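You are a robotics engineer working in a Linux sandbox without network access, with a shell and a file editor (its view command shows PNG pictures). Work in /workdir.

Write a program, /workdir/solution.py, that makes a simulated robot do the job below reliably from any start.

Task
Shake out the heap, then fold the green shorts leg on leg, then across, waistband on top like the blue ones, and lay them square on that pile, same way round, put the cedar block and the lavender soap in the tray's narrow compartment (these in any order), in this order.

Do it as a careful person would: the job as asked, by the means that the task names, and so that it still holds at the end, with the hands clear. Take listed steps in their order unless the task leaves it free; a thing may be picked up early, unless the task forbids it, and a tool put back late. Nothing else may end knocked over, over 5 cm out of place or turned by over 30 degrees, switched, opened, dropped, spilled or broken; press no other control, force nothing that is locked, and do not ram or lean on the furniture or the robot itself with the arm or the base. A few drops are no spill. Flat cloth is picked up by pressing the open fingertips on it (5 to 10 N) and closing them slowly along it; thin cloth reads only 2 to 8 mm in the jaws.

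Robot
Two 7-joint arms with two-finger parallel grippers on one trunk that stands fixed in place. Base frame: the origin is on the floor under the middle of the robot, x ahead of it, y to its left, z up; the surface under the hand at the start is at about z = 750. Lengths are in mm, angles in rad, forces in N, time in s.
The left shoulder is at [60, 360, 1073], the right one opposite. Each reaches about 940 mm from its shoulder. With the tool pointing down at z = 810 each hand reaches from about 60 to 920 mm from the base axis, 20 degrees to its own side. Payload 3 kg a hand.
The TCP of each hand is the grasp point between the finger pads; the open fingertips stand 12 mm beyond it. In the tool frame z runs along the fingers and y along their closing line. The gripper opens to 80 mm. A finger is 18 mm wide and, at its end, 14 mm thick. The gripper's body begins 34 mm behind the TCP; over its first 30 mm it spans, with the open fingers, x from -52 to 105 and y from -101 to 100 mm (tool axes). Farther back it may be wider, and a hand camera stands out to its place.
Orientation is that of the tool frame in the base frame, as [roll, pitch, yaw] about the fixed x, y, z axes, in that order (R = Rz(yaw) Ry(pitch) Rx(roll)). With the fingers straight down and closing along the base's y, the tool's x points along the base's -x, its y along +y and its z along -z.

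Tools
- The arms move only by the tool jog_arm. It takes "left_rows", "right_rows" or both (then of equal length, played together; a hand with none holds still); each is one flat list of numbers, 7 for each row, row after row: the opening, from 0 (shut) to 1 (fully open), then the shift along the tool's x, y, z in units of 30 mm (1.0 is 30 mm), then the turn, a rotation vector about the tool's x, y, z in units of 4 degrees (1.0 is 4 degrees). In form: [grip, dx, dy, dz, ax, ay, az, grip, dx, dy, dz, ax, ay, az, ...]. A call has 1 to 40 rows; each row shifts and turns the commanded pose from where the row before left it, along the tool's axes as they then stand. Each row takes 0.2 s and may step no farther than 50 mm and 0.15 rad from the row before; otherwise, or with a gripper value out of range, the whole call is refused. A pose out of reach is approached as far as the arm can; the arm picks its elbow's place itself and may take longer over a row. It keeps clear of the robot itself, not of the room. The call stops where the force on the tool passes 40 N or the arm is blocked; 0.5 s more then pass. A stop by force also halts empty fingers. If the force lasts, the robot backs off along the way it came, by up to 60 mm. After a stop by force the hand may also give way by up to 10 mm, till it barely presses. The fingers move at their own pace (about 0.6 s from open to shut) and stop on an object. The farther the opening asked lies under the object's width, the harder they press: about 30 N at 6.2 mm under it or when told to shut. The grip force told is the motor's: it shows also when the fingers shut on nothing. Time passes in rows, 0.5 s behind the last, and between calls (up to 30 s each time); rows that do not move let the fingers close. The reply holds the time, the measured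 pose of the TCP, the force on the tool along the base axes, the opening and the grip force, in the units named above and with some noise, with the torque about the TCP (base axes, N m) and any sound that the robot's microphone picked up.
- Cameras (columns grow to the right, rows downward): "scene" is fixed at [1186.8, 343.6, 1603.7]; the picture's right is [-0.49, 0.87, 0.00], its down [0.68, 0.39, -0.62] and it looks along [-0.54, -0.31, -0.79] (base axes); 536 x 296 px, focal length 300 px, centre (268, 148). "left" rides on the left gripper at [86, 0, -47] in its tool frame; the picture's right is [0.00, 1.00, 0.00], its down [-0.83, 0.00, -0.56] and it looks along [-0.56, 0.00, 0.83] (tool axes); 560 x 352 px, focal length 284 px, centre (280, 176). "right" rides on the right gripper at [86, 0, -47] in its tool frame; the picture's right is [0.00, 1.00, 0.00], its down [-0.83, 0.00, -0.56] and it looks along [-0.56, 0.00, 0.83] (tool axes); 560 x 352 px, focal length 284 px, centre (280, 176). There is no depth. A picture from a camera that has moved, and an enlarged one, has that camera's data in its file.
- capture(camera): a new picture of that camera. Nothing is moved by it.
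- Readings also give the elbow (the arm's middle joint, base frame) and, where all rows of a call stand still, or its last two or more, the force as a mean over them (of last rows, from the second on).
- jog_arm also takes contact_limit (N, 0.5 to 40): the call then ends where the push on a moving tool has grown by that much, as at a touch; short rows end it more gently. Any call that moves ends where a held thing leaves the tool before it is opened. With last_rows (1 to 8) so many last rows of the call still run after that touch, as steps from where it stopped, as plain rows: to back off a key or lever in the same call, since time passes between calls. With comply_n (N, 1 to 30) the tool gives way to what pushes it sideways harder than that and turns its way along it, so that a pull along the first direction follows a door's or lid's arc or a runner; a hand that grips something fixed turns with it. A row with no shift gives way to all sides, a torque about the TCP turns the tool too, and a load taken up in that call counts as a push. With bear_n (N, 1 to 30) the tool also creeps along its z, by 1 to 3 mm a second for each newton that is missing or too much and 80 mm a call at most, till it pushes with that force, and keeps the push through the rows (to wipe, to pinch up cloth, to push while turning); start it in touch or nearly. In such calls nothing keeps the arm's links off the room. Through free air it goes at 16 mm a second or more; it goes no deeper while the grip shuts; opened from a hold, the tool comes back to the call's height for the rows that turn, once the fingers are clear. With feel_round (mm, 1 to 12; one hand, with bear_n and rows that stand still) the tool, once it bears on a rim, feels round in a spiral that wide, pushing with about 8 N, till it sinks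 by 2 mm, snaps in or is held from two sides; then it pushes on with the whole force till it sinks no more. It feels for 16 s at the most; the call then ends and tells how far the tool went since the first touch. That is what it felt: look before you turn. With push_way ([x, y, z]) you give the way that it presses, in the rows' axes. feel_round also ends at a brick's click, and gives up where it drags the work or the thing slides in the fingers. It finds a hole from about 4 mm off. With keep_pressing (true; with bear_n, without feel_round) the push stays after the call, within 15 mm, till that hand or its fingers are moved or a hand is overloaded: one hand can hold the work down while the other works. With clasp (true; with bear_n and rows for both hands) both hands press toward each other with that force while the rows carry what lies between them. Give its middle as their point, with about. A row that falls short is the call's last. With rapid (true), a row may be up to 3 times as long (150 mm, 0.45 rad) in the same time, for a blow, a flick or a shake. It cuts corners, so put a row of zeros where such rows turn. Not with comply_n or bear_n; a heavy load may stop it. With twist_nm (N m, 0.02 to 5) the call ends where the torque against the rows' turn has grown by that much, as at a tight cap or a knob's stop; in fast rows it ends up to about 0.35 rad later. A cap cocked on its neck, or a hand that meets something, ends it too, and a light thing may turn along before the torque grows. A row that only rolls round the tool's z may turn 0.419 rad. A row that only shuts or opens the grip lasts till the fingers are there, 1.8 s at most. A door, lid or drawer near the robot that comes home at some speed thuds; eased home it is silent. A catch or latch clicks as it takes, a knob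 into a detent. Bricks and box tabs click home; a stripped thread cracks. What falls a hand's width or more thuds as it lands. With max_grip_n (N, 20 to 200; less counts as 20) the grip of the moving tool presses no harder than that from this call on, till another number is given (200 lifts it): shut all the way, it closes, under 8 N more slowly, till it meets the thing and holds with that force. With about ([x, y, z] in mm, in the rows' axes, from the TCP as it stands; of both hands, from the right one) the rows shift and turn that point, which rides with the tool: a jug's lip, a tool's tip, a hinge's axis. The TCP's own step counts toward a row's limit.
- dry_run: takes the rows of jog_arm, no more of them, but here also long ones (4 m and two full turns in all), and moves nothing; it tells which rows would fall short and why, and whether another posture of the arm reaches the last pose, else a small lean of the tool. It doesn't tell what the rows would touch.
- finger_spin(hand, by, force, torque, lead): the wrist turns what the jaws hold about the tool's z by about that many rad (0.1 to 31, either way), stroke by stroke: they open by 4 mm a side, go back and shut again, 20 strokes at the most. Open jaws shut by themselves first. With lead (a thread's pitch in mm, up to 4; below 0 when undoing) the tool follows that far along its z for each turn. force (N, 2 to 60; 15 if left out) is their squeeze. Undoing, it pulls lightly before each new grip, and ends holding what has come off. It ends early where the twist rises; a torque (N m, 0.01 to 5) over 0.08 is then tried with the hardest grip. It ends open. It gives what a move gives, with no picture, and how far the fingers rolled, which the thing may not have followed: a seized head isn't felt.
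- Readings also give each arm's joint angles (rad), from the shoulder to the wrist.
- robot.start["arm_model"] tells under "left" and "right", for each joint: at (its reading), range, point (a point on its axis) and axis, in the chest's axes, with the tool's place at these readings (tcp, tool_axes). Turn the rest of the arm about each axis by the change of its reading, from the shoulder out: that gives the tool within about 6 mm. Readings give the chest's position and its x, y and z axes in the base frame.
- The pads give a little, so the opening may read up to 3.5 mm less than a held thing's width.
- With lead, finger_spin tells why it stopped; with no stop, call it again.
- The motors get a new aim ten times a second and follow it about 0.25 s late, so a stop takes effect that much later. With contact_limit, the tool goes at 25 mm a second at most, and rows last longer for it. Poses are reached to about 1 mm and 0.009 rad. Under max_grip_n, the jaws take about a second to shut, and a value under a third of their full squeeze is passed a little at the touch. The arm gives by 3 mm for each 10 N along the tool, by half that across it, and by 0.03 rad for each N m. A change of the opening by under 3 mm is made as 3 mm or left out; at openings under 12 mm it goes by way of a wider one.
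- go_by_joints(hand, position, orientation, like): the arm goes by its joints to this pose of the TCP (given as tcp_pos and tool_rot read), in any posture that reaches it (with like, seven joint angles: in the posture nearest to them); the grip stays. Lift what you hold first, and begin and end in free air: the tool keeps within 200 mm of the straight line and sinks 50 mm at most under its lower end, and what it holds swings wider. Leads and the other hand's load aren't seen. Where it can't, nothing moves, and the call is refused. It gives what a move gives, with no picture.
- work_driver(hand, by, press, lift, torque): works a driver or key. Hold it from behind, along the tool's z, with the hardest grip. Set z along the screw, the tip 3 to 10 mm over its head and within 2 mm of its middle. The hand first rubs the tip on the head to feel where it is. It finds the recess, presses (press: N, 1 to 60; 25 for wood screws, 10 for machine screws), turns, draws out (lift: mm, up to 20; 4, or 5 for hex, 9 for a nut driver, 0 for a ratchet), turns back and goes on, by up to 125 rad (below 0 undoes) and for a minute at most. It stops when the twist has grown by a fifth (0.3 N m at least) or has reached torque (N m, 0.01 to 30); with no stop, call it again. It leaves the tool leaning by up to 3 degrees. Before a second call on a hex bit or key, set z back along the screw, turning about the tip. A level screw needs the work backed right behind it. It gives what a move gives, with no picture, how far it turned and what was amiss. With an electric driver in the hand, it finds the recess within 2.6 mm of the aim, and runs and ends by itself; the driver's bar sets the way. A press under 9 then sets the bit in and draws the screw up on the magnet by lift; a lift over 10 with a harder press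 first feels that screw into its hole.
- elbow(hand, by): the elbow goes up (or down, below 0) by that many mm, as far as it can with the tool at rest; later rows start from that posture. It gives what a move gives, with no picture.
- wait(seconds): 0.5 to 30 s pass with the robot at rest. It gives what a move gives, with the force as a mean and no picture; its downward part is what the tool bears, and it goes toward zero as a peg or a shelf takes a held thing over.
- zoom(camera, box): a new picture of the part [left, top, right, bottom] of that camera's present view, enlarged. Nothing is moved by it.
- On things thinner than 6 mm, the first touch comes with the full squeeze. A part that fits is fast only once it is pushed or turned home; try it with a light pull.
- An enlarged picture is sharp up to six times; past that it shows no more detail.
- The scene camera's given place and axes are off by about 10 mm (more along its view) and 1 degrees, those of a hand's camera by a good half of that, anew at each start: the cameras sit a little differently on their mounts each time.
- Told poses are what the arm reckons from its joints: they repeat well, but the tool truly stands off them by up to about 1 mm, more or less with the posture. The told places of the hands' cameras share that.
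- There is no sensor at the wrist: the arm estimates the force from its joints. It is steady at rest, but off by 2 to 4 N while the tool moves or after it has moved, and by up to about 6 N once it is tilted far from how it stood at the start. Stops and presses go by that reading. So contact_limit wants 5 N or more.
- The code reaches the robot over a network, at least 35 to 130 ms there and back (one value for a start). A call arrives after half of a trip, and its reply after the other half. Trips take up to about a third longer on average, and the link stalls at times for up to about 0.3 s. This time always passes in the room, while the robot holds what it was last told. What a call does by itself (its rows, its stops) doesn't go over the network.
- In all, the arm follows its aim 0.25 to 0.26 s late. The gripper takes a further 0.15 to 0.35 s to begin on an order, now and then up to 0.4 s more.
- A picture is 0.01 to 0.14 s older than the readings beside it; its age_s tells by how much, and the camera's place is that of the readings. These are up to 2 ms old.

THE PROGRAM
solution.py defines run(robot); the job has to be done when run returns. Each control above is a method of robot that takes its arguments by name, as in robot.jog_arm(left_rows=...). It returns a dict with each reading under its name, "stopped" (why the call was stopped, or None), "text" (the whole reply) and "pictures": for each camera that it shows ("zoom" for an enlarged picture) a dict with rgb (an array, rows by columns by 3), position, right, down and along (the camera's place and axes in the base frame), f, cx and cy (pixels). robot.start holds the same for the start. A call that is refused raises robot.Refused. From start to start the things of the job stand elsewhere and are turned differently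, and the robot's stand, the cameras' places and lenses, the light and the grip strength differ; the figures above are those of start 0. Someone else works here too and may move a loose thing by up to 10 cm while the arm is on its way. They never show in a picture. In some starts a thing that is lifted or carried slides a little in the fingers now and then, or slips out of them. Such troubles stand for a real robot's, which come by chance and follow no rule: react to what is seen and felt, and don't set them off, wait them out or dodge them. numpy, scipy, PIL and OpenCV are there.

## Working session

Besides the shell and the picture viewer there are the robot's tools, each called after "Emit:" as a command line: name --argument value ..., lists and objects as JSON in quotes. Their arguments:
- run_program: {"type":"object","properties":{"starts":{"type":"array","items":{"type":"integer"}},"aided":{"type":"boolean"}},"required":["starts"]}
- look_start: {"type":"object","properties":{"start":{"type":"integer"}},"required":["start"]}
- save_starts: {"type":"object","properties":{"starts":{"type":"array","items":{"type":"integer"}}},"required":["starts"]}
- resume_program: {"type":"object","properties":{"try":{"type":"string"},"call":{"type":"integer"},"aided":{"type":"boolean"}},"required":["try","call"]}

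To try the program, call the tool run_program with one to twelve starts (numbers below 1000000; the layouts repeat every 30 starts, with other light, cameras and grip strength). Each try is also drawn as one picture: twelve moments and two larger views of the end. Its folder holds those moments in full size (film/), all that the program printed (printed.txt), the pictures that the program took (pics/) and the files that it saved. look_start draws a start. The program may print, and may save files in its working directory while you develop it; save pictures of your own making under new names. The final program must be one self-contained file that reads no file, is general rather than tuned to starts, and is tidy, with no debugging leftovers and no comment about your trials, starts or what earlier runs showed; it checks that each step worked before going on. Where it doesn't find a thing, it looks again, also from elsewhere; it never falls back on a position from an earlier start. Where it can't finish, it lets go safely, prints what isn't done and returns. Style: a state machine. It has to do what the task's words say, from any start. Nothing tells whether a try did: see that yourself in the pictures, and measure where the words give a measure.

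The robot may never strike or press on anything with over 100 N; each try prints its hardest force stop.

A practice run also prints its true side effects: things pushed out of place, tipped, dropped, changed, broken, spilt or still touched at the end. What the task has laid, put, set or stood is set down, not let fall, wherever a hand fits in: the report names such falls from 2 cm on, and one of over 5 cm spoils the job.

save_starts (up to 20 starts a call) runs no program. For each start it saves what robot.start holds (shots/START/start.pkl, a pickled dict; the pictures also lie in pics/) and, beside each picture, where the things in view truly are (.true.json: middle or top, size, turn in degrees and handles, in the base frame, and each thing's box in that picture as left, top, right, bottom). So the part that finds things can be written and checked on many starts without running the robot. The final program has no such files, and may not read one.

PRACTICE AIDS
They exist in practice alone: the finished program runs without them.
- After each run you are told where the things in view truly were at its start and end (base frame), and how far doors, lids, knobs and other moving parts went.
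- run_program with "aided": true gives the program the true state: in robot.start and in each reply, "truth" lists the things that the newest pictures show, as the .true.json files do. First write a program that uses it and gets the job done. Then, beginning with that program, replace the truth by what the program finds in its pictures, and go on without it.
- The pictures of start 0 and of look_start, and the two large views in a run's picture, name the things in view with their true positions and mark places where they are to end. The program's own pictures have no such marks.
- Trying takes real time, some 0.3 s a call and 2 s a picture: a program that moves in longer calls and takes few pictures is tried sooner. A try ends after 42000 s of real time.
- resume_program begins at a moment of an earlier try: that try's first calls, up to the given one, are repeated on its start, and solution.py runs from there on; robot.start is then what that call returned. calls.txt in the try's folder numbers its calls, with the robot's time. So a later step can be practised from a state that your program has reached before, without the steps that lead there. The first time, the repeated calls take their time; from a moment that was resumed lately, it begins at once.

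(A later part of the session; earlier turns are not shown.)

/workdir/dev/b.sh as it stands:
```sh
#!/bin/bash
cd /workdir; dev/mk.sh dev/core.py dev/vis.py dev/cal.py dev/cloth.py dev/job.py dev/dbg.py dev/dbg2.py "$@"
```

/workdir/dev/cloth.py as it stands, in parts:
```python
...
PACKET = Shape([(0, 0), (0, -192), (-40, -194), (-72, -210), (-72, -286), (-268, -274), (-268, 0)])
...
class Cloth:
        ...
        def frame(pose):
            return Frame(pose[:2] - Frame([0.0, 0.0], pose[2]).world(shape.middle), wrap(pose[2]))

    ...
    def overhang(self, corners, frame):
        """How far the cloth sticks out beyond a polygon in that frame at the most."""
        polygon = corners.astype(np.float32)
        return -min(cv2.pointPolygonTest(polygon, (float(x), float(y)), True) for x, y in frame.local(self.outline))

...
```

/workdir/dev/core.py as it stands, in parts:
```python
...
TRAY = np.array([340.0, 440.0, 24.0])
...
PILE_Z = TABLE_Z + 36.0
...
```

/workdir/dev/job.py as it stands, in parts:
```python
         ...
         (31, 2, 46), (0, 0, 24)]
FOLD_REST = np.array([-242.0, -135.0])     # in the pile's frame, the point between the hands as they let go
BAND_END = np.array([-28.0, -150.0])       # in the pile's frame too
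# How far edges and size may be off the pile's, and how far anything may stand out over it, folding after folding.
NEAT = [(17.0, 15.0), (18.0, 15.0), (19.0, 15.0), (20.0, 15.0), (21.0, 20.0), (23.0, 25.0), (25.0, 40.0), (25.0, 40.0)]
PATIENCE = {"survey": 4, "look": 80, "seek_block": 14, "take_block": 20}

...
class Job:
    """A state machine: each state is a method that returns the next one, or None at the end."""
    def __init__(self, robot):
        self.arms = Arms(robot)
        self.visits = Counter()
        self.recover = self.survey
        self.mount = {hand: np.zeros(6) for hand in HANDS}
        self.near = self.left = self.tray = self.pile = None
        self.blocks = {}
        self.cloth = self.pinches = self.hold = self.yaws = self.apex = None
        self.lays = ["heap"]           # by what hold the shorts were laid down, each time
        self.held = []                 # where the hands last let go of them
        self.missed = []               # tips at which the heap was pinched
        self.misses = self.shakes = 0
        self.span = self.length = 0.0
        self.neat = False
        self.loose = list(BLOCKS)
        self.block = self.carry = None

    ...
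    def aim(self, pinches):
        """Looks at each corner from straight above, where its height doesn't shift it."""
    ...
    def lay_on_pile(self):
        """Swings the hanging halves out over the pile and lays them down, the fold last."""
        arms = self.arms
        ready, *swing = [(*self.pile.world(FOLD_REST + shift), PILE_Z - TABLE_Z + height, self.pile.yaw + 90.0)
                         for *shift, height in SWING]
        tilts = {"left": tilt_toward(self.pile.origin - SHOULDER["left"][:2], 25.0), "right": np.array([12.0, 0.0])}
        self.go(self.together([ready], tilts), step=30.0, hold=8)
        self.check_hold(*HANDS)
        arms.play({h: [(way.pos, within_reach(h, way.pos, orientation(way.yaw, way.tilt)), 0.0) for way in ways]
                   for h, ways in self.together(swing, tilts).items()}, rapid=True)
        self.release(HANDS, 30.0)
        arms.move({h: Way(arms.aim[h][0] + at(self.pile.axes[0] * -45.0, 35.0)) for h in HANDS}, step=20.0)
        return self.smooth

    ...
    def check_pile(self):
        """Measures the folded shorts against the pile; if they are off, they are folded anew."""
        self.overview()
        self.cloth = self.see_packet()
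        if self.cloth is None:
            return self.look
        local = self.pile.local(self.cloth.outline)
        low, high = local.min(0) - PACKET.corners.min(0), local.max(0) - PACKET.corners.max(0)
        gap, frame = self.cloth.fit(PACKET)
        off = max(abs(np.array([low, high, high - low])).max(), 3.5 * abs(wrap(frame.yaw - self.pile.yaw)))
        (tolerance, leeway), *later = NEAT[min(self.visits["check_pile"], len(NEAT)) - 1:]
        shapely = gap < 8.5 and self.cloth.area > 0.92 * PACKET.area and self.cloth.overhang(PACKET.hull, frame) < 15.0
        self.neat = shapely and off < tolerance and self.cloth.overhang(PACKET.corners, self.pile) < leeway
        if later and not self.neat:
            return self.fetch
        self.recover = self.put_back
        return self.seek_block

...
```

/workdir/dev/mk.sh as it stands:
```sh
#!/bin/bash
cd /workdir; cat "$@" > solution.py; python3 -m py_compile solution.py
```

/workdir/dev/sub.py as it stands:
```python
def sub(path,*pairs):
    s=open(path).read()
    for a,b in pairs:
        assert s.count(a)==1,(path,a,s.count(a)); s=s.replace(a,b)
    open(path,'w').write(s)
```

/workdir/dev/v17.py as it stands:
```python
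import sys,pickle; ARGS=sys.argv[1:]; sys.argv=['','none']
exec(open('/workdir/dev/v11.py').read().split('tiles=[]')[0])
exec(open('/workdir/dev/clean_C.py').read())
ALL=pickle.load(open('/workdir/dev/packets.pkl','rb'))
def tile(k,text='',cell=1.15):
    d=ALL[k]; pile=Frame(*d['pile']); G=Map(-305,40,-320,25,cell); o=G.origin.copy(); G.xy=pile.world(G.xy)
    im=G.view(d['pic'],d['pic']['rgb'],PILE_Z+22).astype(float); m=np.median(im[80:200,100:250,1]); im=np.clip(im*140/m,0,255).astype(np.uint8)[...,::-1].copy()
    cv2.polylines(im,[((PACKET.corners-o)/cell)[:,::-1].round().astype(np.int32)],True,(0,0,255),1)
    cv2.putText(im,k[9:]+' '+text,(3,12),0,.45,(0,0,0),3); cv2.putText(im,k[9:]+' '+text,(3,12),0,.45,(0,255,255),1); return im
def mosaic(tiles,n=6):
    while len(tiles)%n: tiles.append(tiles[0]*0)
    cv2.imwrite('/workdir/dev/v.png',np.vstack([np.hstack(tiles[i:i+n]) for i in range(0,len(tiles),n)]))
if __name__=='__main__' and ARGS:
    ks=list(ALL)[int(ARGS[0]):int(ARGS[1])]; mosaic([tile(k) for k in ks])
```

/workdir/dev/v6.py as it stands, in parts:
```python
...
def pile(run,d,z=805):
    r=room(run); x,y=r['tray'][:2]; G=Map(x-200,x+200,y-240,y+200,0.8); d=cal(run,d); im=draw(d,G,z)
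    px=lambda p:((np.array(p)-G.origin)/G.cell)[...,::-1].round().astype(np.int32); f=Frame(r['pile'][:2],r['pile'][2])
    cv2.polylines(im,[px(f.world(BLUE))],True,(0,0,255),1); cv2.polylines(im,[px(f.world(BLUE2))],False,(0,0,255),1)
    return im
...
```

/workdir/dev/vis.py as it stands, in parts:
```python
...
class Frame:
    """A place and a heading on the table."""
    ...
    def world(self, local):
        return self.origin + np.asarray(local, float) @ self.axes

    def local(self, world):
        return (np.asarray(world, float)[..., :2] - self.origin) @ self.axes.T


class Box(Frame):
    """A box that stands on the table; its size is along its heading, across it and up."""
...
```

View /workdir/dev/v.png

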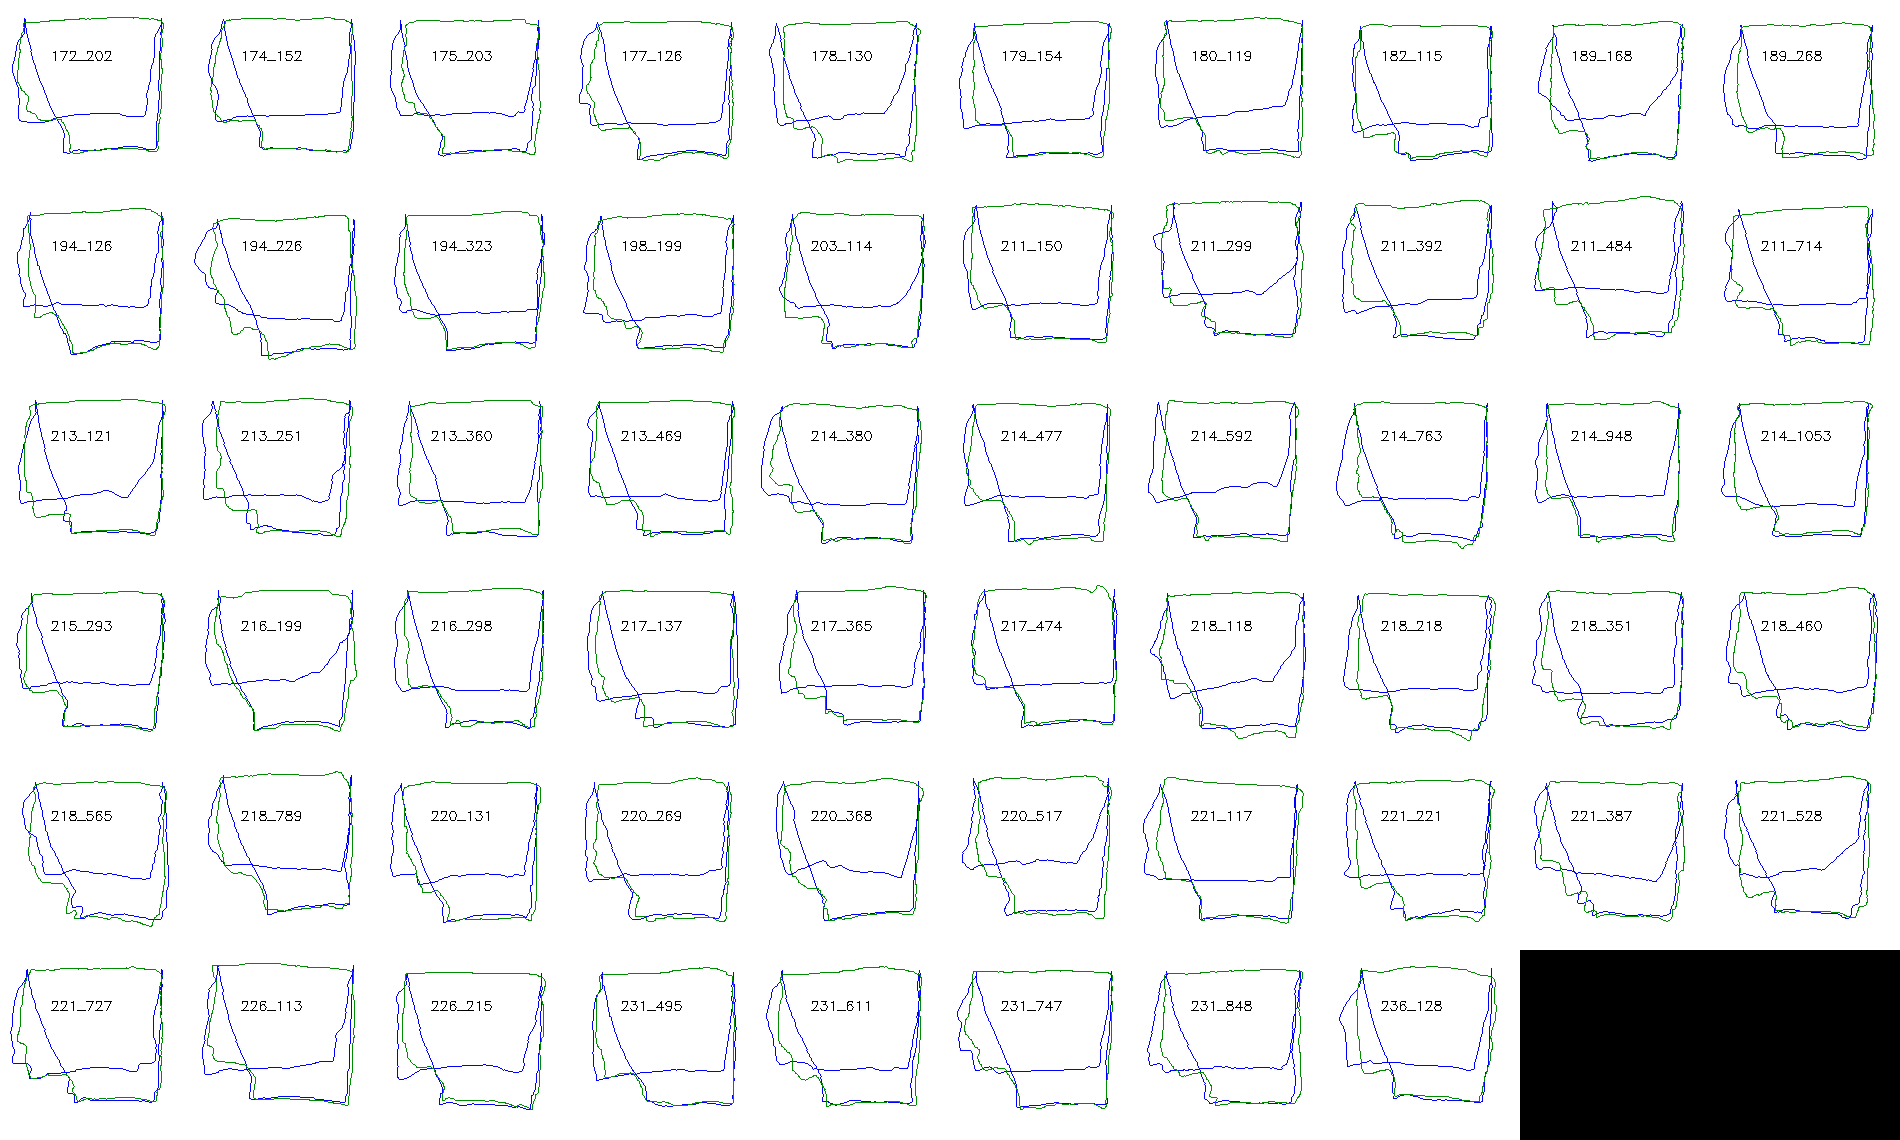

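```bash
cd /workdir && cat > /tmp/ed.py <<'EOF'
exec(open('/workdir/dev/sub.py').read())
sub('dev/job.py',
('FOLD_REST = np.array([-242.0, -135.0])','FOLD_REST = np.array([-243.0, -130.0])'),
('''# How far edges and size may be off the pile's, and how far anything may stand out over it, folding after folding.
NEAT = [(17.0, 15.0), (18.0, 15.0), (19.0, 15.0), (20.0, 15.0), (21.0, 20.0), (23.0, 25.0), (25.0, 40.0), (25.0, 40.0)]
PATIENCE = {"survey": 4, "look": 80,''',
'''STICKING_OUT = 15.0
# Folding after folding: how far edges and size may be off the pile's, and how far the cloth may reach into the
# notch that the pile has between its hems and its waistband.
NEAT = [(18.0, 15.0), (18.0, 15.0), (19.0, 15.0), (20.0, 19.0), (21.0, 24.0), (23.0, 40.0), (25.0, 40.0), (25.0, 40.0)]
LOOKS_PER_FOLDING = 9
PATIENCE = {"survey": 4, "look": 95,'''),
('''        self.neat = False
        self.loose''','''        self.fold_rest = FOLD_REST
        self.neat = False
        self.loose'''),
('''        ready, *swing = [(*self.pile.world(FOLD_REST + shift), PILE_Z''','''        ready, *swing = [(*self.pile.world(self.fold_rest + shift), PILE_Z'''),
('''        """Measures the folded shorts against the pile; if they are off, they are folded anew."""''',
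 '''        """Measures the folded shorts against the pile; if they are off, they are folded anew with a better aim."""'''),
('''        (tolerance, leeway), *later = NEAT[min(self.visits["check_pile"], len(NEAT)) - 1:]
        shapely = gap < 8.5 and self.cloth.area > 0.92 * PACKET.area and self.cloth.overhang(PACKET.hull, frame) < 15.0
        self.neat = shapely and off < tolerance and self.cloth.overhang(PACKET.corners, self.pile) < leeway
        if later and not self.neat:
            return self.fetch
''','''        spent = max(self.visits["check_pile"] - 1, self.visits["look"] // LOOKS_PER_FOLDING)
        (tolerance, leeway), *later = NEAT[min(spent, len(NEAT) - 1):]
        flat = gap < 8.5 and self.cloth.area > 0.92 * PACKET.area
        self.neat = (flat and off < tolerance and self.cloth.overhang(PACKET.hull, self.pile) < STICKING_OUT
                     and self.cloth.overhang(PACKET.corners, self.pile) < leeway)
        if later and not self.neat:
            drift = self.pile.local(frame.world(PACKET.middle)) - PACKET.middle
            self.fold_rest = self.fold_rest - 0.5 * flat * np.clip(drift, -20.0, 20.0)
            return self.fetch
'''))
EOF
python3 /tmp/ed.py && dev/b.sh dev/e12m.py && (NEAR=-40 timeout 500 python3 dev/mock.py 1 | grep -v WRIST | tail -5 | cut -c1-200); dev/mk.sh dev/core.py dev/vis.py dev/cal.py dev/cloth.py dev/job.py && cp solution.py dev/clean_D.py; awk 'length>120' solution.py | wc -l
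cat > dev/v24.py <<'EOF'
# runs the real check_pile on the stored packet pictures
import sys; sys.argv=['']
exec(open('/workdir/dev/v17.py').read()); exec(open('/workdir/solution.py').read())
last=None; out=[]
for k,d in ALL.items():
    if k[:12]!=last:
        j=Job.__new__(Job); j.visits=Counter(); j.fold_rest=FOLD_REST; j.overview=lambda:None; last=k[:12]
    j.tray=Box(*d['tray'],TRAY); j.pile=Frame(*d['pile']); j.see=lambda h:d['pic']; j.visits['check_pile']+=1; j.visits['look']+=7
    out.append(f"{k[9:]} {j.check_pile().__name__} {j.fold_rest.round()}")
print(' | '.join(out[:30]))
EOF
python3 dev/v24.py
```

```text
The job is done.
clock 563.3999999999999 calls 341
0
172_202 fetch [-240. -126.] | 174_152 seek_block [-243. -130.] | 175_203 seek_block [-243. -130.] | 177_126 fetch [-244. -127.] | 178_130 fetch [-246. -123.] | 179_154 seek_block [-243. -130.] | 180_119 seek_block [-243. -130.] | 182_115 fetch [-246. -127.] | 189_168 fetch [-246. -129.] | 189_268 fetch [-248. -128.] | 194_126 fetch [-244. -129.] | 194_226 fetch [-251. -128.] | 194_323 fetch [-253. -125.] | 198_199 fetch [-247. -128.] | 203_114 fetch [-246. -128.] | 211_150 fetch [-237. -126.] | 211_299 fetch [-228. -122.] | 211_392 fetch [-218. -118.] | 211_484 fetch [-208. -115.] | 211_714 seek_block [-208. -115.] | 213_121 fetch [-242. -128.] | 213_251 fetch [-241. -125.] | 213_360 fetch [-241. -125.] | 213_469 seek_block [-241. -125.] | 214_380 fetch [-247. -122.] | 214_477 fetch [-250. -115.] | 214_592 fetch [-252. -107.] | 214_763 fetch [-254. -101.] | 214_948 seek_block [-254. -101.] | 214_1053 seek_block [-254. -101.]
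```

```bash
cd /workdir && cat > /tmp/ed.py <<'EOF'
exec(open('/workdir/dev/sub.py').read())
sub('dev/job.py',
('''            self.fold_rest = self.fold_rest - 0.5 * flat * np.clip(drift, -20.0, 20.0)
''','''            self.fold_rest = np.clip(self.fold_rest - 0.5 * flat * drift, FOLD_REST - 15.0, FOLD_REST + 15.0)
'''))
EOF
python3 /tmp/ed.py && dev/mk.sh dev/core.py dev/vis.py dev/cal.py dev/cloth.py dev/job.py && cp solution.py dev/clean_D.py && python3 dev/v24.py | cut -c500-800
```

```text
 211_299 fetch [-228. -122.] | 211_392 fetch [-228. -118.] | 211_484 fetch [-228. -115.] | 211_714 seek_block [-228. -115.] | 213_121 fetch [-242. -128.] | 213_251 fetch [-241. -125.] | 213_360 fetch [-241. -125.] | 213_469 seek_block [-241. -125.] | 214_380 fetch [-247. -122.] | 214_477 fetch [-250.
```

Emit:
run_program --starts '[240,242,249,252,253,255,257,259,260,262,263,267]'

```text
start 240: the program ran to its end; ended at 1333 s after 576 calls; force stops 1, the hardest at 40 N; side effects: none; picture: runs/040_start240/film.png
truly, at the start (base frame, mm): green shorts middle [586.0, 105.0, 781.0], its own corners (two of the hem, then the upper outer ends) [[633.0, 90.0, 751.0], [623.0, 212.0, 751.0], [514.0, 225.0, 755.0], [488.0, 66.0, 752.0]], the middle of its top edge [561.0, 175.0, 751.0], 19% lying open; cedar block middle [776.0, -200.0, 761.0], turned -108.0 degrees; tray's narrow compartment top [552.0, -178.0, 756.0], turned -92.0 degrees; lavender soap middle [777.0, -335.0, 762.0], turned -93.0 degrees; folded blue shorts middle [545.0, -392.0, 780.0], turned -92.0 degrees; pine linen tray middle [545.0, -347.0, 762.0], turned -92.0 degrees; folded blue shorts middle [527.0, -402.0, 764.0], turned -93.0 degrees
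truly, at the end (base frame, mm): green shorts middle [525.0, -365.0, 800.0], its own corners (two of the hem, then the upper outer ends) [[552.0, -488.0, 789.0], [581.0, -504.0, 795.0], [676.0, -427.0, 789.0], [665.0, -431.0, 813.0]], the middle of its top edge [684.0, -264.0, 817.0], 28% lying open; cedar block middle [507.0, -175.0, 767.0], turned -92.0 degrees; tray's narrow compartment top [552.0, -178.0, 756.0], turned -92.0 degrees; lavender soap middle [626.0, -172.0, 768.0], turned 177.0 degrees; folded blue shorts middle [544.0, -392.0, 780.0], turned -92.0 degrees; folded blue shorts middle [527.0, -402.0, 764.0], turned -93.0 degrees; pine linen tray middle [545.0, -347.0, 762.0], turned -92.0 degrees
The job is done.

start 242: the program ran to its end; ended at 279 s after 130 calls; force stops 0; side effects: none; picture: runs/040_start242/film.png
truly, at the start (base frame, mm): green shorts middle [574.0, 115.0, 781.0], its own corners (two of the hem, then the upper outer ends) [[527.0, 129.0, 751.0], [537.0, 7.0, 751.0], [646.0, -6.0, 755.0], [672.0, 154.0, 752.0]], the middle of its top edge [599.0, 44.0, 751.0], 19% lying open; cedar block middle [770.0, -140.0, 761.0], turned -85.0 degrees; tray's narrow compartment top [545.0, -226.0, 756.0], turned -91.0 degrees; lavender soap middle [772.0, -308.0, 762.0], turned -61.0 degrees; folded blue shorts middle [544.0, -440.0, 780.0], turned -90.0 degrees; folded blue shorts middle [527.0, -452.0, 764.0], turned -91.0 degrees; pine linen tray middle [543.0, -395.0, 762.0], turned -91.0 degrees
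truly, at the end (base frame, mm): green shorts middle [523.0, -416.0, 798.0], its own corners (two of the hem, then the upper outer ends) [[595.0, -573.0, 796.0], [566.0, -564.0, 790.0], [661.0, -468.0, 817.0], [663.0, -488.0, 800.0]], the middle of its top edge [671.0, -310.0, 790.0], 29% lying open; cedar block middle [498.0, -221.0, 767.0], turned -91.0 degrees; tray's narrow compartment top [545.0, -226.0, 756.0], turned -91.0 degrees; lavender soap middle [619.0, -217.0, 768.0], turned 8.0 degrees; folded blue shorts middle [544.0, -440.0, 780.0], turned -90.0 degrees; folded blue shorts middle [527.0, -452.0, 764.0], turned -91.0 degrees; pine linen tray middle [543.0, -395.0, 762.0], turned -91.0 degrees
The job is done.

start 249: the program ran to its end; ended at 353 s after 164 calls; force stops 0; side effects: none; picture: runs/040_start249/film.png
truly, at the start (base frame, mm): green shorts middle [586.0, 105.0, 781.0], its own corners (two of the hem, then the upper outer ends) [[633.0, 90.0, 751.0], [623.0, 212.0, 751.0], [514.0, 225.0, 755.0], [488.0, 66.0, 752.0]], the middle of its top edge [561.0, 175.0, 751.0], 19% lying open; cedar block middle [798.0, -137.0, 761.0], turned -70.0 degrees; tray's narrow compartment top [543.0, -224.0, 756.0], turned -93.0 degrees; lavender soap middle [784.0, -300.0, 762.0], turned -84.0 degrees; pine linen tray middle [536.0, -393.0, 762.0], turned -93.0 degrees; folded blue shorts middle [535.0, -438.0, 780.0], turned -92.0 degrees; folded blue shorts middle [518.0, -448.0, 764.0], turned -93.0 degrees
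truly, at the end (base frame, mm): green shorts middle [502.0, -408.0, 802.0], its own corners (two of the hem, then the upper outer ends) [[589.0, -543.0, 802.0], [532.0, -543.0, 790.0], [655.0, -471.0, 814.0], [623.0, -461.0, 795.0]], the middle of its top edge [664.0, -299.0, 804.0], 29% lying open; cedar block middle [497.0, -218.0, 767.0], turned -93.0 degrees; tray's narrow compartment top [543.0, -224.0, 756.0], turned -93.0 degrees; lavender soap middle [617.0, -225.0, 768.0], turned -93.0 degrees; folded blue shorts middle [535.0, -438.0, 780.0], turned -92.0 degrees; folded blue shorts middle [518.0, -448.0, 764.0], turned -93.0 degrees; pine linen tray middle [536.0, -393.0, 762.0], turned -93.0 degrees
The job is done.

start 252: the program ran to its end; ended at 1734 s after 732 calls; force stops 2, the hardest at 40 N; side effects: none; picture: runs/040_start252/film.png
truly, at the start (base frame, mm): green shorts middle [584.0, 103.0, 781.0], its own corners (two of the hem, then the upper outer ends) [[630.0, 62.0, 751.0], [610.0, 169.0, 751.0], [600.0, 181.0, 783.0], [690.0, 105.0, 752.0]], the middle of its top edge [550.0, 183.0, 807.0], 22% lying open; cedar block middle [765.0, -128.0, 761.0], turned -66.0 degrees; tray's narrow compartment top [534.0, -219.0, 756.0], turned -91.0 degrees; lavender soap middle [777.0, -263.0, 762.0], turned -77.0 degrees; folded blue shorts middle [534.0, -433.0, 780.0], turned -90.0 degrees; pine linen tray middle [533.0, -388.0, 762.0], turned -91.0 degrees; folded blue shorts middle [517.0, -445.0, 764.0], turned -91.0 degrees
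truly, at the end (base frame, mm): green shorts middle [525.0, -413.0, 799.0], its own corners (two of the hem, then the upper outer ends) [[560.0, -554.0, 789.0], [598.0, -561.0, 802.0], [681.0, -458.0, 794.0], [677.0, -476.0, 797.0]], the middle of its top edge [682.0, -320.0, 801.0], 29% lying open; cedar block middle [489.0, -209.0, 767.0], turned -1.0 degrees; tray's narrow compartment top [534.0, -219.0, 756.0], turned -91.0 degrees; lavender soap middle [610.0, -222.0, 768.0], turned 89.0 degrees; folded blue shorts middle [533.0, -433.0, 780.0], turned -90.0 degrees; folded blue shorts middle [517.0, -445.0, 764.0], turned -91.0 degrees; pine linen tray middle [533.0, -388.0, 762.0], turned -91.0 degrees
The job is done.

start 253: the program ran to its end; ended at 829 s after 364 calls; force stops 1, the hardest at 40 N; side effects: none; picture: runs/040_start253/film.png
truly, at the start (base frame, mm): green shorts middle [584.0, 103.0, 781.0], its own corners (two of the hem, then the upper outer ends) [[630.0, 62.0, 751.0], [610.0, 169.0, 751.0], [600.0, 181.0, 783.0], [690.0, 105.0, 752.0]], the middle of its top edge [550.0, 183.0, 807.0], 22% lying open; cedar block middle [771.0, -184.0, 761.0], turned -79.0 degrees; tray's narrow compartment top [550.0, -181.0, 756.0], turned -90.0 degrees; lavender soap middle [781.0, -331.0, 762.0], turned -108.0 degrees; folded blue shorts middle [551.0, -395.0, 780.0], turned -89.0 degrees; pine linen tray middle [550.0, -350.0, 762.0], turned -90.0 degrees; folded blue shorts middle [535.0, -407.0, 764.0], turned -91.0 degrees
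truly, at the end (base frame, mm): green shorts middle [533.0, -378.0, 799.0], its own corners (two of the hem, then the upper outer ends) [[619.0, -522.0, 801.0], [570.0, -538.0, 796.0], [669.0, -432.0, 816.0], [663.0, -445.0, 797.0]], the middle of its top edge [690.0, -273.0, 795.0], 29% lying open; cedar block middle [506.0, -172.0, 767.0], turned 180.0 degrees; tray's narrow compartment top [550.0, -181.0, 756.0], turned -90.0 degrees; lavender soap middle [624.0, -174.0, 768.0], turned 0.0 degrees; folded blue shorts middle [551.0, -395.0, 780.0], turned -89.0 degrees; folded blue shorts middle [535.0, -407.0, 764.0], turned -91.0 degrees; pine linen tray middle [550.0, -350.0, 762.0], turned -90.0 degrees
The job is done.

start 255: the program ran to its end; ended at 1246 s after 530 calls; force stops 1, the hardest at 40 N; side effects: none; picture: runs/040_start255/film.png
truly, at the start (base frame, mm): green shorts middle [584.0, 103.0, 781.0], its own corners (two of the hem, then the upper outer ends) [[630.0, 62.0, 751.0], [610.0, 169.0, 751.0], [600.0, 181.0, 783.0], [690.0, 105.0, 752.0]], the middle of its top edge [550.0, 183.0, 807.0], 22% lying open; cedar block middle [789.0, -136.0, 761.0], turned -120.0 degrees; tray's narrow compartment top [537.0, -184.0, 756.0], turned -91.0 degrees; lavender soap middle [775.0, -329.0, 762.0], turned -107.0 degrees; folded blue shorts middle [536.0, -397.0, 780.0], turned -90.0 degrees; pine linen tray middle [535.0, -353.0, 762.0], turned -91.0 degrees; folded blue shorts middle [520.0, -410.0, 764.0], turned -91.0 degrees
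truly, at the end (base frame, mm): green shorts middle [517.0, -366.0, 799.0], its own corners (two of the hem, then the upper outer ends) [[600.0, -482.0, 790.0], [542.0, -508.0, 793.0], [659.0, -413.0, 812.0], [652.0, -435.0, 797.0]], the middle of its top edge [665.0, -264.0, 792.0], 29% lying open; cedar block middle [492.0, -170.0, 767.0], turned 179.0 degrees; tray's narrow compartment top [537.0, -184.0, 756.0], turned -91.0 degrees; lavender soap middle [612.0, -171.0, 768.0], turned 179.0 degrees; folded blue shorts middle [536.0, -397.0, 780.0], turned -90.0 degrees; folded blue shorts middle [519.0, -410.0, 764.0], turned -91.0 degrees; pine linen tray middle [535.0, -353.0, 762.0], turned -91.0 degrees
The job is done.

start 257: the program ran to its end; ended at 526 s after 241 calls; force stops 0; side effects: none; picture: runs/040_start257/film.png
truly, at the start (base frame, mm): green shorts middle [576.0, 117.0, 781.0], its own corners (two of the hem, then the upper outer ends) [[530.0, 158.0, 751.0], [550.0, 50.0, 751.0], [561.0, 39.0, 783.0], [470.0, 115.0, 752.0]], the middle of its top edge [610.0, 37.0, 807.0], 22% lying open; cedar block middle [772.0, -179.0, 761.0], turned -75.0 degrees; tray's narrow compartment top [535.0, -210.0, 756.0], turned -90.0 degrees; lavender soap middle [754.0, -272.0, 762.0], turned -101.0 degrees; pine linen tray middle [535.0, -379.0, 762.0], turned -90.0 degrees; folded blue shorts middle [536.0, -423.0, 780.0], turned -89.0 degrees; folded blue shorts middle [520.0, -435.0, 764.0], turned -91.0 degrees
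truly, at the end (base frame, mm): green shorts middle [513.0, -393.0, 799.0], its own corners (two of the hem, then the upper outer ends) [[530.0, -541.0, 789.0], [575.0, -527.0, 802.0], [648.0, -423.0, 789.0], [678.0, -438.0, 796.0]], the middle of its top edge [661.0, -264.0, 813.0], 30% lying open; cedar block middle [490.0, -208.0, 767.0], turned -90.0 degrees; tray's narrow compartment top [535.0, -210.0, 756.0], turned -90.0 degrees; lavender soap middle [611.0, -203.0, 768.0], turned 0.0 degrees; folded blue shorts middle [536.0, -423.0, 780.0], turned -89.0 degrees; folded blue shorts middle [520.0, -435.0, 764.0], turned -91.0 degrees; pine linen tray middle [535.0, -379.0, 762.0], turned -90.0 degrees
The job is done.

start 259: the program ran to its end; ended at 649 s after 291 calls; force stops 1, the hardest at 40 N; side effects: none; picture: runs/040_start259/film.png
truly, at the start (base frame, mm): green shorts middle [576.0, 117.0, 781.0], its own corners (two of the hem, then the upper outer ends) [[530.0, 158.0, 751.0], [550.0, 50.0, 751.0], [561.0, 39.0, 783.0], [470.0, 115.0, 752.0]], the middle of its top edge [610.0, 37.0, 807.0], 22% lying open; cedar block middle [793.0, -132.0, 761.0], turned -108.0 degrees; tray's narrow compartment top [545.0, -177.0, 756.0], turned -92.0 degrees; lavender soap middle [783.0, -314.0, 762.0], turned -70.0 degrees; folded blue shorts middle [537.0, -390.0, 780.0], turned -92.0 degrees; pine linen tray middle [538.0, -345.0, 762.0], turned -92.0 degrees; folded blue shorts middle [520.0, -400.0, 764.0], turned -93.0 degrees
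truly, at the end (base frame, mm): green shorts middle [518.0, -370.0, 799.0], its own corners (two of the hem, then the upper outer ends) [[544.0, -511.0, 789.0], [577.0, -509.0, 799.0], [657.0, -430.0, 790.0], [657.0, -427.0, 826.0]], the middle of its top edge [671.0, -264.0, 810.0], 29% lying open; cedar block middle [498.0, -175.0, 767.0], turned 88.0 degrees; tray's narrow compartment top [545.0, -177.0, 756.0], turned -92.0 degrees; lavender soap middle [619.0, -173.0, 768.0], turned -177.0 degrees; folded blue shorts middle [537.0, -390.0, 780.0], turned -92.0 degrees; folded blue shorts middle [520.0, -400.0, 764.0], turned -93.0 degrees; pine linen tray middle [538.0, -345.0, 762.0], turned -92.0 degrees
The job is done.

start 260: the program ran to its end; ended at 416 s after 179 calls; force stops 0; side effects: none; picture: runs/040_start260/film.png
truly, at the start (base frame, mm): green shorts middle [584.0, 103.0, 781.0], its own corners (two of the hem, then the upper outer ends) [[630.0, 62.0, 751.0], [610.0, 169.0, 751.0], [600.0, 181.0, 783.0], [690.0, 105.0, 752.0]], the middle of its top edge [550.0, 183.0, 807.0], 22% lying open; cedar block middle [768.0, -182.0, 761.0], turned -74.0 degrees; tray's narrow compartment top [532.0, -218.0, 756.0], turned -91.0 degrees; lavender soap middle [796.0, -308.0, 762.0], turned -123.0 degrees; folded blue shorts middle [530.0, -432.0, 780.0], turned -90.0 degrees; pine linen tray middle [530.0, -387.0, 762.0], turned -91.0 degrees; folded blue shorts middle [514.0, -444.0, 764.0], turned -92.0 degrees
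truly, at the end (base frame, mm): green shorts middle [496.0, -404.0, 804.0], its own corners (two of the hem, then the upper outer ends) [[582.0, -523.0, 807.0], [541.0, -544.0, 802.0], [657.0, -455.0, 802.0], [620.0, -469.0, 798.0]], the middle of its top edge [653.0, -301.0, 795.0], 28% lying open; cedar block middle [489.0, -215.0, 767.0], turned -91.0 degrees; tray's narrow compartment top [532.0, -218.0, 756.0], turned -91.0 degrees; lavender soap middle [608.0, -211.0, 768.0], turned -1.0 degrees; folded blue shorts middle [530.0, -432.0, 780.0], turned -90.0 degrees; folded blue shorts middle [514.0, -444.0, 764.0], turned -92.0 degrees; pine linen tray middle [530.0, -387.0, 762.0], turned -91.0 degrees
The job is done.

start 262: the program ran to its end; ended at 420 s after 196 calls; force stops 0; side effects: none; picture: runs/040_start262/film.png
truly, at the start (base frame, mm): green shorts middle [576.0, 117.0, 781.0], its own corners (two of the hem, then the upper outer ends) [[530.0, 158.0, 751.0], [550.0, 50.0, 751.0], [561.0, 39.0, 783.0], [470.0, 115.0, 752.0]], the middle of its top edge [610.0, 37.0, 807.0], 22% lying open; cedar block middle [787.0, -214.0, 761.0], turned -126.0 degrees; tray's narrow compartment top [556.0, -183.0, 756.0], turned -92.0 degrees; lavender soap middle [780.0, -330.0, 762.0], turned -127.0 degrees; folded blue shorts middle [551.0, -397.0, 780.0], turned -91.0 degrees; pine linen tray middle [551.0, -352.0, 762.0], turned -92.0 degrees; folded blue shorts middle [534.0, -409.0, 764.0], turned -92.0 degrees
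truly, at the end (base frame, mm): green shorts middle [534.0, -368.0, 799.0], its own corners (two of the hem, then the upper outer ends) [[577.0, -493.0, 790.0], [614.0, -502.0, 799.0], [676.0, -404.0, 789.0], [675.0, -436.0, 807.0]], the middle of its top edge [679.0, -266.0, 807.0], 28% lying open; cedar block middle [510.0, -176.0, 767.0], turned 177.0 degrees; tray's narrow compartment top [555.0, -183.0, 756.0], turned -92.0 degrees; lavender soap middle [632.0, -183.0, 768.0], turned -92.0 degrees; folded blue shorts middle [551.0, -397.0, 780.0], turned -91.0 degrees; folded blue shorts middle [534.0, -409.0, 764.0], turned -92.0 degrees; pine linen tray middle [551.0, -352.0, 762.0], turned -92.0 degrees
The job is done.

start 263: the program ran to its end; ended at 1787 s after 744 calls; force stops 0; side effects: none; picture: runs/040_start263/film.png
truly, at the start (base frame, mm): green shorts middle [626.0, 67.0, 781.0], its own corners (two of the hem, then the upper outer ends) [[580.0, 108.0, 751.0], [600.0, 0.0, 751.0], [611.0, -11.0, 783.0], [520.0, 65.0, 752.0]], the middle of its top edge [660.0, -13.0, 807.0], 22% lying open; cedar block middle [845.0, -204.0, 761.0], turned -75.0 degrees; tray's narrow compartment top [587.0, -238.0, 756.0], turned -91.0 degrees; lavender soap middle [836.0, -369.0, 762.0], turned -101.0 degrees; folded blue shorts middle [586.0, -452.0, 780.0], turned -90.0 degrees; folded blue shorts middle [569.0, -464.0, 764.0], turned -91.0 degrees; pine linen tray middle [585.0, -407.0, 762.0], turned -91.0 degrees
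truly, at the end (base frame, mm): green shorts middle [568.0, -422.0, 800.0], its own corners (two of the hem, then the upper outer ends) [[607.0, -555.0, 790.0], [648.0, -540.0, 816.0], [726.0, -458.0, 788.0], [715.0, -488.0, 800.0]], the middle of its top edge [711.0, -318.0, 824.0], 29% lying open; cedar block middle [543.0, -235.0, 767.0], turned -90.0 degrees; tray's narrow compartment top [587.0, -238.0, 756.0], turned -91.0 degrees; lavender soap middle [662.0, -227.0, 768.0], turned 179.0 degrees; folded blue shorts middle [585.0, -452.0, 780.0], turned -90.0 degrees; pine linen tray middle [585.0, -407.0, 762.0], turned -91.0 degrees; folded blue shorts middle [569.0, -464.0, 764.0], turned -91.0 degrees
The job is done.

start 267: the program ran to its end; ended at 929 s after 381 calls; force stops 0; side effects: none; picture: runs/040_start267/film.png
truly, at the start (base frame, mm): green shorts middle [586.0, 105.0, 781.0], its own corners (two of the hem, then the upper outer ends) [[633.0, 90.0, 751.0], [623.0, 213.0, 751.0], [514.0, 226.0, 755.0], [488.0, 66.0, 752.0]], the middle of its top edge [561.0, 175.0, 751.0], 19% lying open; cedar block middle [798.0, -174.0, 761.0], turned -105.0 degrees; tray's narrow compartment top [541.0, -184.0, 756.0], turned -92.0 degrees; lavender soap middle [766.0, -308.0, 762.0], turned -92.0 degrees; pine linen tray middle [534.0, -352.0, 762.0], turned -92.0 degrees; folded blue shorts middle [534.0, -397.0, 780.0], turned -91.0 degrees; folded blue shorts middle [517.0, -408.0, 764.0], turned -93.0 degrees
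truly, at the end (base frame, mm): green shorts middle [508.0, -367.0, 801.0], its own corners (two of the hem, then the upper outer ends) [[521.0, -524.0, 793.0], [584.0, -496.0, 807.0], [652.0, -426.0, 789.0], [666.0, -410.0, 815.0]], the middle of its top edge [667.0, -262.0, 822.0], 28% lying open; cedar block middle [497.0, -177.0, 767.0], turned 88.0 degrees; tray's narrow compartment top [541.0, -184.0, 756.0], turned -92.0 degrees; lavender soap middle [616.0, -173.0, 768.0], turned 177.0 degrees; folded blue shorts middle [534.0, -397.0, 780.0], turned -91.0 degrees; folded blue shorts middle [517.0, -408.0, 764.0], turned -93.0 degrees; pine linen tray middle [534.0, -352.0, 762.0], turned -92.0 degrees
The job is done.
```

```bash
cd /workdir && python3 dev/v16.py 040 && python3 dev/v18.py | tail -n +59 | sed -E 's/ pile [^|]*\|//' && python3 - <<'EOF'
import sys; sys.argv=['']
exec(open('/workdir/dev/v17.py').read())
last={k[:12]:k for k in ALL if k.startswith('040')}
mosaic([tile(k,cell=0.75) for k in last.values()],4)
EOF
```

```text
87
240_203 mid  -1  -1 yaw -0.2 | fold  -2 waist   2 hem   3 side  -2 seam   0 tot  10 | own 10 ownn 10 hull 10 notch 10 area 0.99 ridge 0.16
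240_386 mid  -3  -5 yaw -1.5 | fold  -4 waist  -4 hem  -4 side -11 seam   8 tot   1 | own 15 ownn 15 hull 11 notch 11 area 0.96 ridge 0.13
240_481 mid   5 -10 yaw -1.6 | fold   6 waist   7 hem  -5 side -11 seam  -8 tot  -9 | own  9 ownn  9 hull 14 notch 15 area 0.98 ridge 0.11
240_603 mid  -2   0 yaw -1.8 | fold  -1 waist  -4 hem  -8 side  -5 seam  10 tot -10 | own  9 ownn  9 hull 10 notch 10 area 0.94 ridge 0.08
242_128 mid  -2  -2 yaw -0.4 | fold  -1 waist  -8 hem   5 side  -2 seam   6 tot  -1 | own  1 ownn  9 hull  2 notch  9 area 0.97 ridge 0.15
249_169 mid -11   0 yaw  0.8 | fold  -9 waist -16 hem   4 side  -2 seam  -0 tot   6 | own  5 ownn 13 hull 11 notch 11 area 0.97 ridge 0.09
252_205 mid  -0   7 yaw -1.9 | fold   7 waist -10 hem  -9 side   2 seam   8 tot -33 | own  3 ownn  3 hull 12 notch 12 area 0.91 ridge 0.04
252_325 mid -11   5 yaw  2.3 | fold -12 waist -15 hem  -3 side   2 seam   5 tot   7 | own  5 ownn  5 hull 15 notch 15 area 0.98 ridge 0.06
252_431 mid  -5   4 yaw -0.7 | fold  -7 waist  -1 hem -16 side  -3 seam  13 tot  -3 | own 18 ownn 18 hull 13 notch 13 area 0.96 ridge 0.07
252_644 mid  -6  -7 yaw -6.3 | fold -14 waist  13 hem -20 side -13 seam  13 tot  20 | own 40 ownn 40 hull 32 notch 32 area 1.03 ridge 0.04
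252_768 mid  10  -8 yaw -0.7 | fold   8 waist  12 hem  11 side -11 seam  -2 tot   6 | own  5 ownn  5 hull 15 notch 15 area 0.99 ridge 0.02
253_270 mid  -4  -1 yaw  0.2 | fold  -4 waist  -7 hem  36 side  -7 seam  14 tot  37 | own 11 ownn 42 hull  8 notch 38 area 0.95 ridge 0.03
253_368 mid   3  -9 yaw -1.3 | fold   2 waist   4 hem  10 side -13 seam  -4 tot  10 | own  5 ownn 13 hull 11 notch 14 area 0.98 ridge 0.02
255_120 mid  -3  -2 yaw  0.2 | fold   0 waist -10 hem   9 side  -4 seam  -0 tot  -1 | own  3 ownn 33 hull  5 notch 30 area 0.96 ridge 0.04
255_358 mid   0  -3 yaw  1.6 | fold   2 waist  -6 hem  32 side  -5 seam   2 tot  21 | own  6 ownn 30 hull  9 notch 34 area 0.97 ridge 0.04
255_466 mid   0  -2 yaw -2.9 | fold   5 waist  -2 hem  -2 side  -9 seam  12 tot -12 | own  5 ownn 23 hull 10 notch 19 area 0.92 ridge 0.04
255_561 mid  -2   3 yaw  0.1 | fold  -0 waist  -6 hem -11 side   0 seam   6 tot -16 | own  4 ownn 21 hull  7 notch 18 area 0.96 ridge 0.04
257_254 mid  -2   4 yaw  1.8 | fold  -2 waist  -2 hem -15 side   2 seam   4 tot -12 | own 11 ownn 11 hull 10 notch 10 area 0.98 ridge 0.12
259_306 mid  -3  -8 yaw -0.2 | fold  -2 waist  -9 hem   0 side -12 seam  -5 tot  -4 | own  4 ownn  5 hull  7 notch  7 area 0.97 ridge 0.10
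260_185 mid -11   0 yaw -0.2 | fold -10 waist -15 hem  -2 side  -9 seam   7 tot   2 | own  3 ownn 14 hull 12 notch 12 area 0.93 ridge 0.12
262_180 mid  -1   3 yaw  1.0 | fold  -0 waist  -2 hem   3 side  -4 seam  15 tot   1 | own  8 ownn  8 hull  7 notch  7 area 0.95 ridge 0.32
263_219 mid  -3  -8 yaw -0.9 | fold  -1 waist  -5 hem  38 side  -6 seam  -6 tot  34 | own  7 ownn 43 hull 12 notch 38 area 1.01 ridge 0.07
263_322 mid   3  -5 yaw -0.8 | fold   5 waist  -0 hem  18 side -10 seam   4 tot   8 | own  7 ownn 27 hull 12 notch 29 area 0.96 ridge 0.07
263_448 mid  -2   2 yaw  0.5 | fold  -0 waist  -9 hem  26 side  -1 seam   6 tot  18 | own  5 ownn 28 hull  5 notch 27 area 0.97 ridge 0.05
263_614 mid   6  11 yaw -0.0 | fold   5 waist   6 hem -24 side   2 seam  28 tot -28 | own 11 ownn 11 hull 17 notch 17 area 0.92 ridge 0.04
263_781 mid  -0  -0 yaw  0.2 | fold   1 waist  -4 hem   6 side  -3 seam   2 tot  -0 | own  9 ownn 11 hull  8 notch 11 area 0.96 ridge 0.08
267_129 mid  -8  -0 yaw -1.3 | fold  -1 waist -20 hem  -9 side  -4 seam   9 tot -27 | own  5 ownn  7 hull  5 notch 10 area 0.89 ridge 0.11
267_310 mid  -1   7 yaw  2.7 | fold  -1 waist  -4 hem  17 side  -1 seam  16 tot  14 | own  8 ownn 12 hull 10 notch 17 area 0.95 ridge 0.04
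267_403 mid  -5   2 yaw -0.4 | fold  -5 waist  -7 hem -18 side  -4 seam  10 tot -14 | own 10 ownn 11 hull  9 notch  9 area 0.95 ridge 0.02
```

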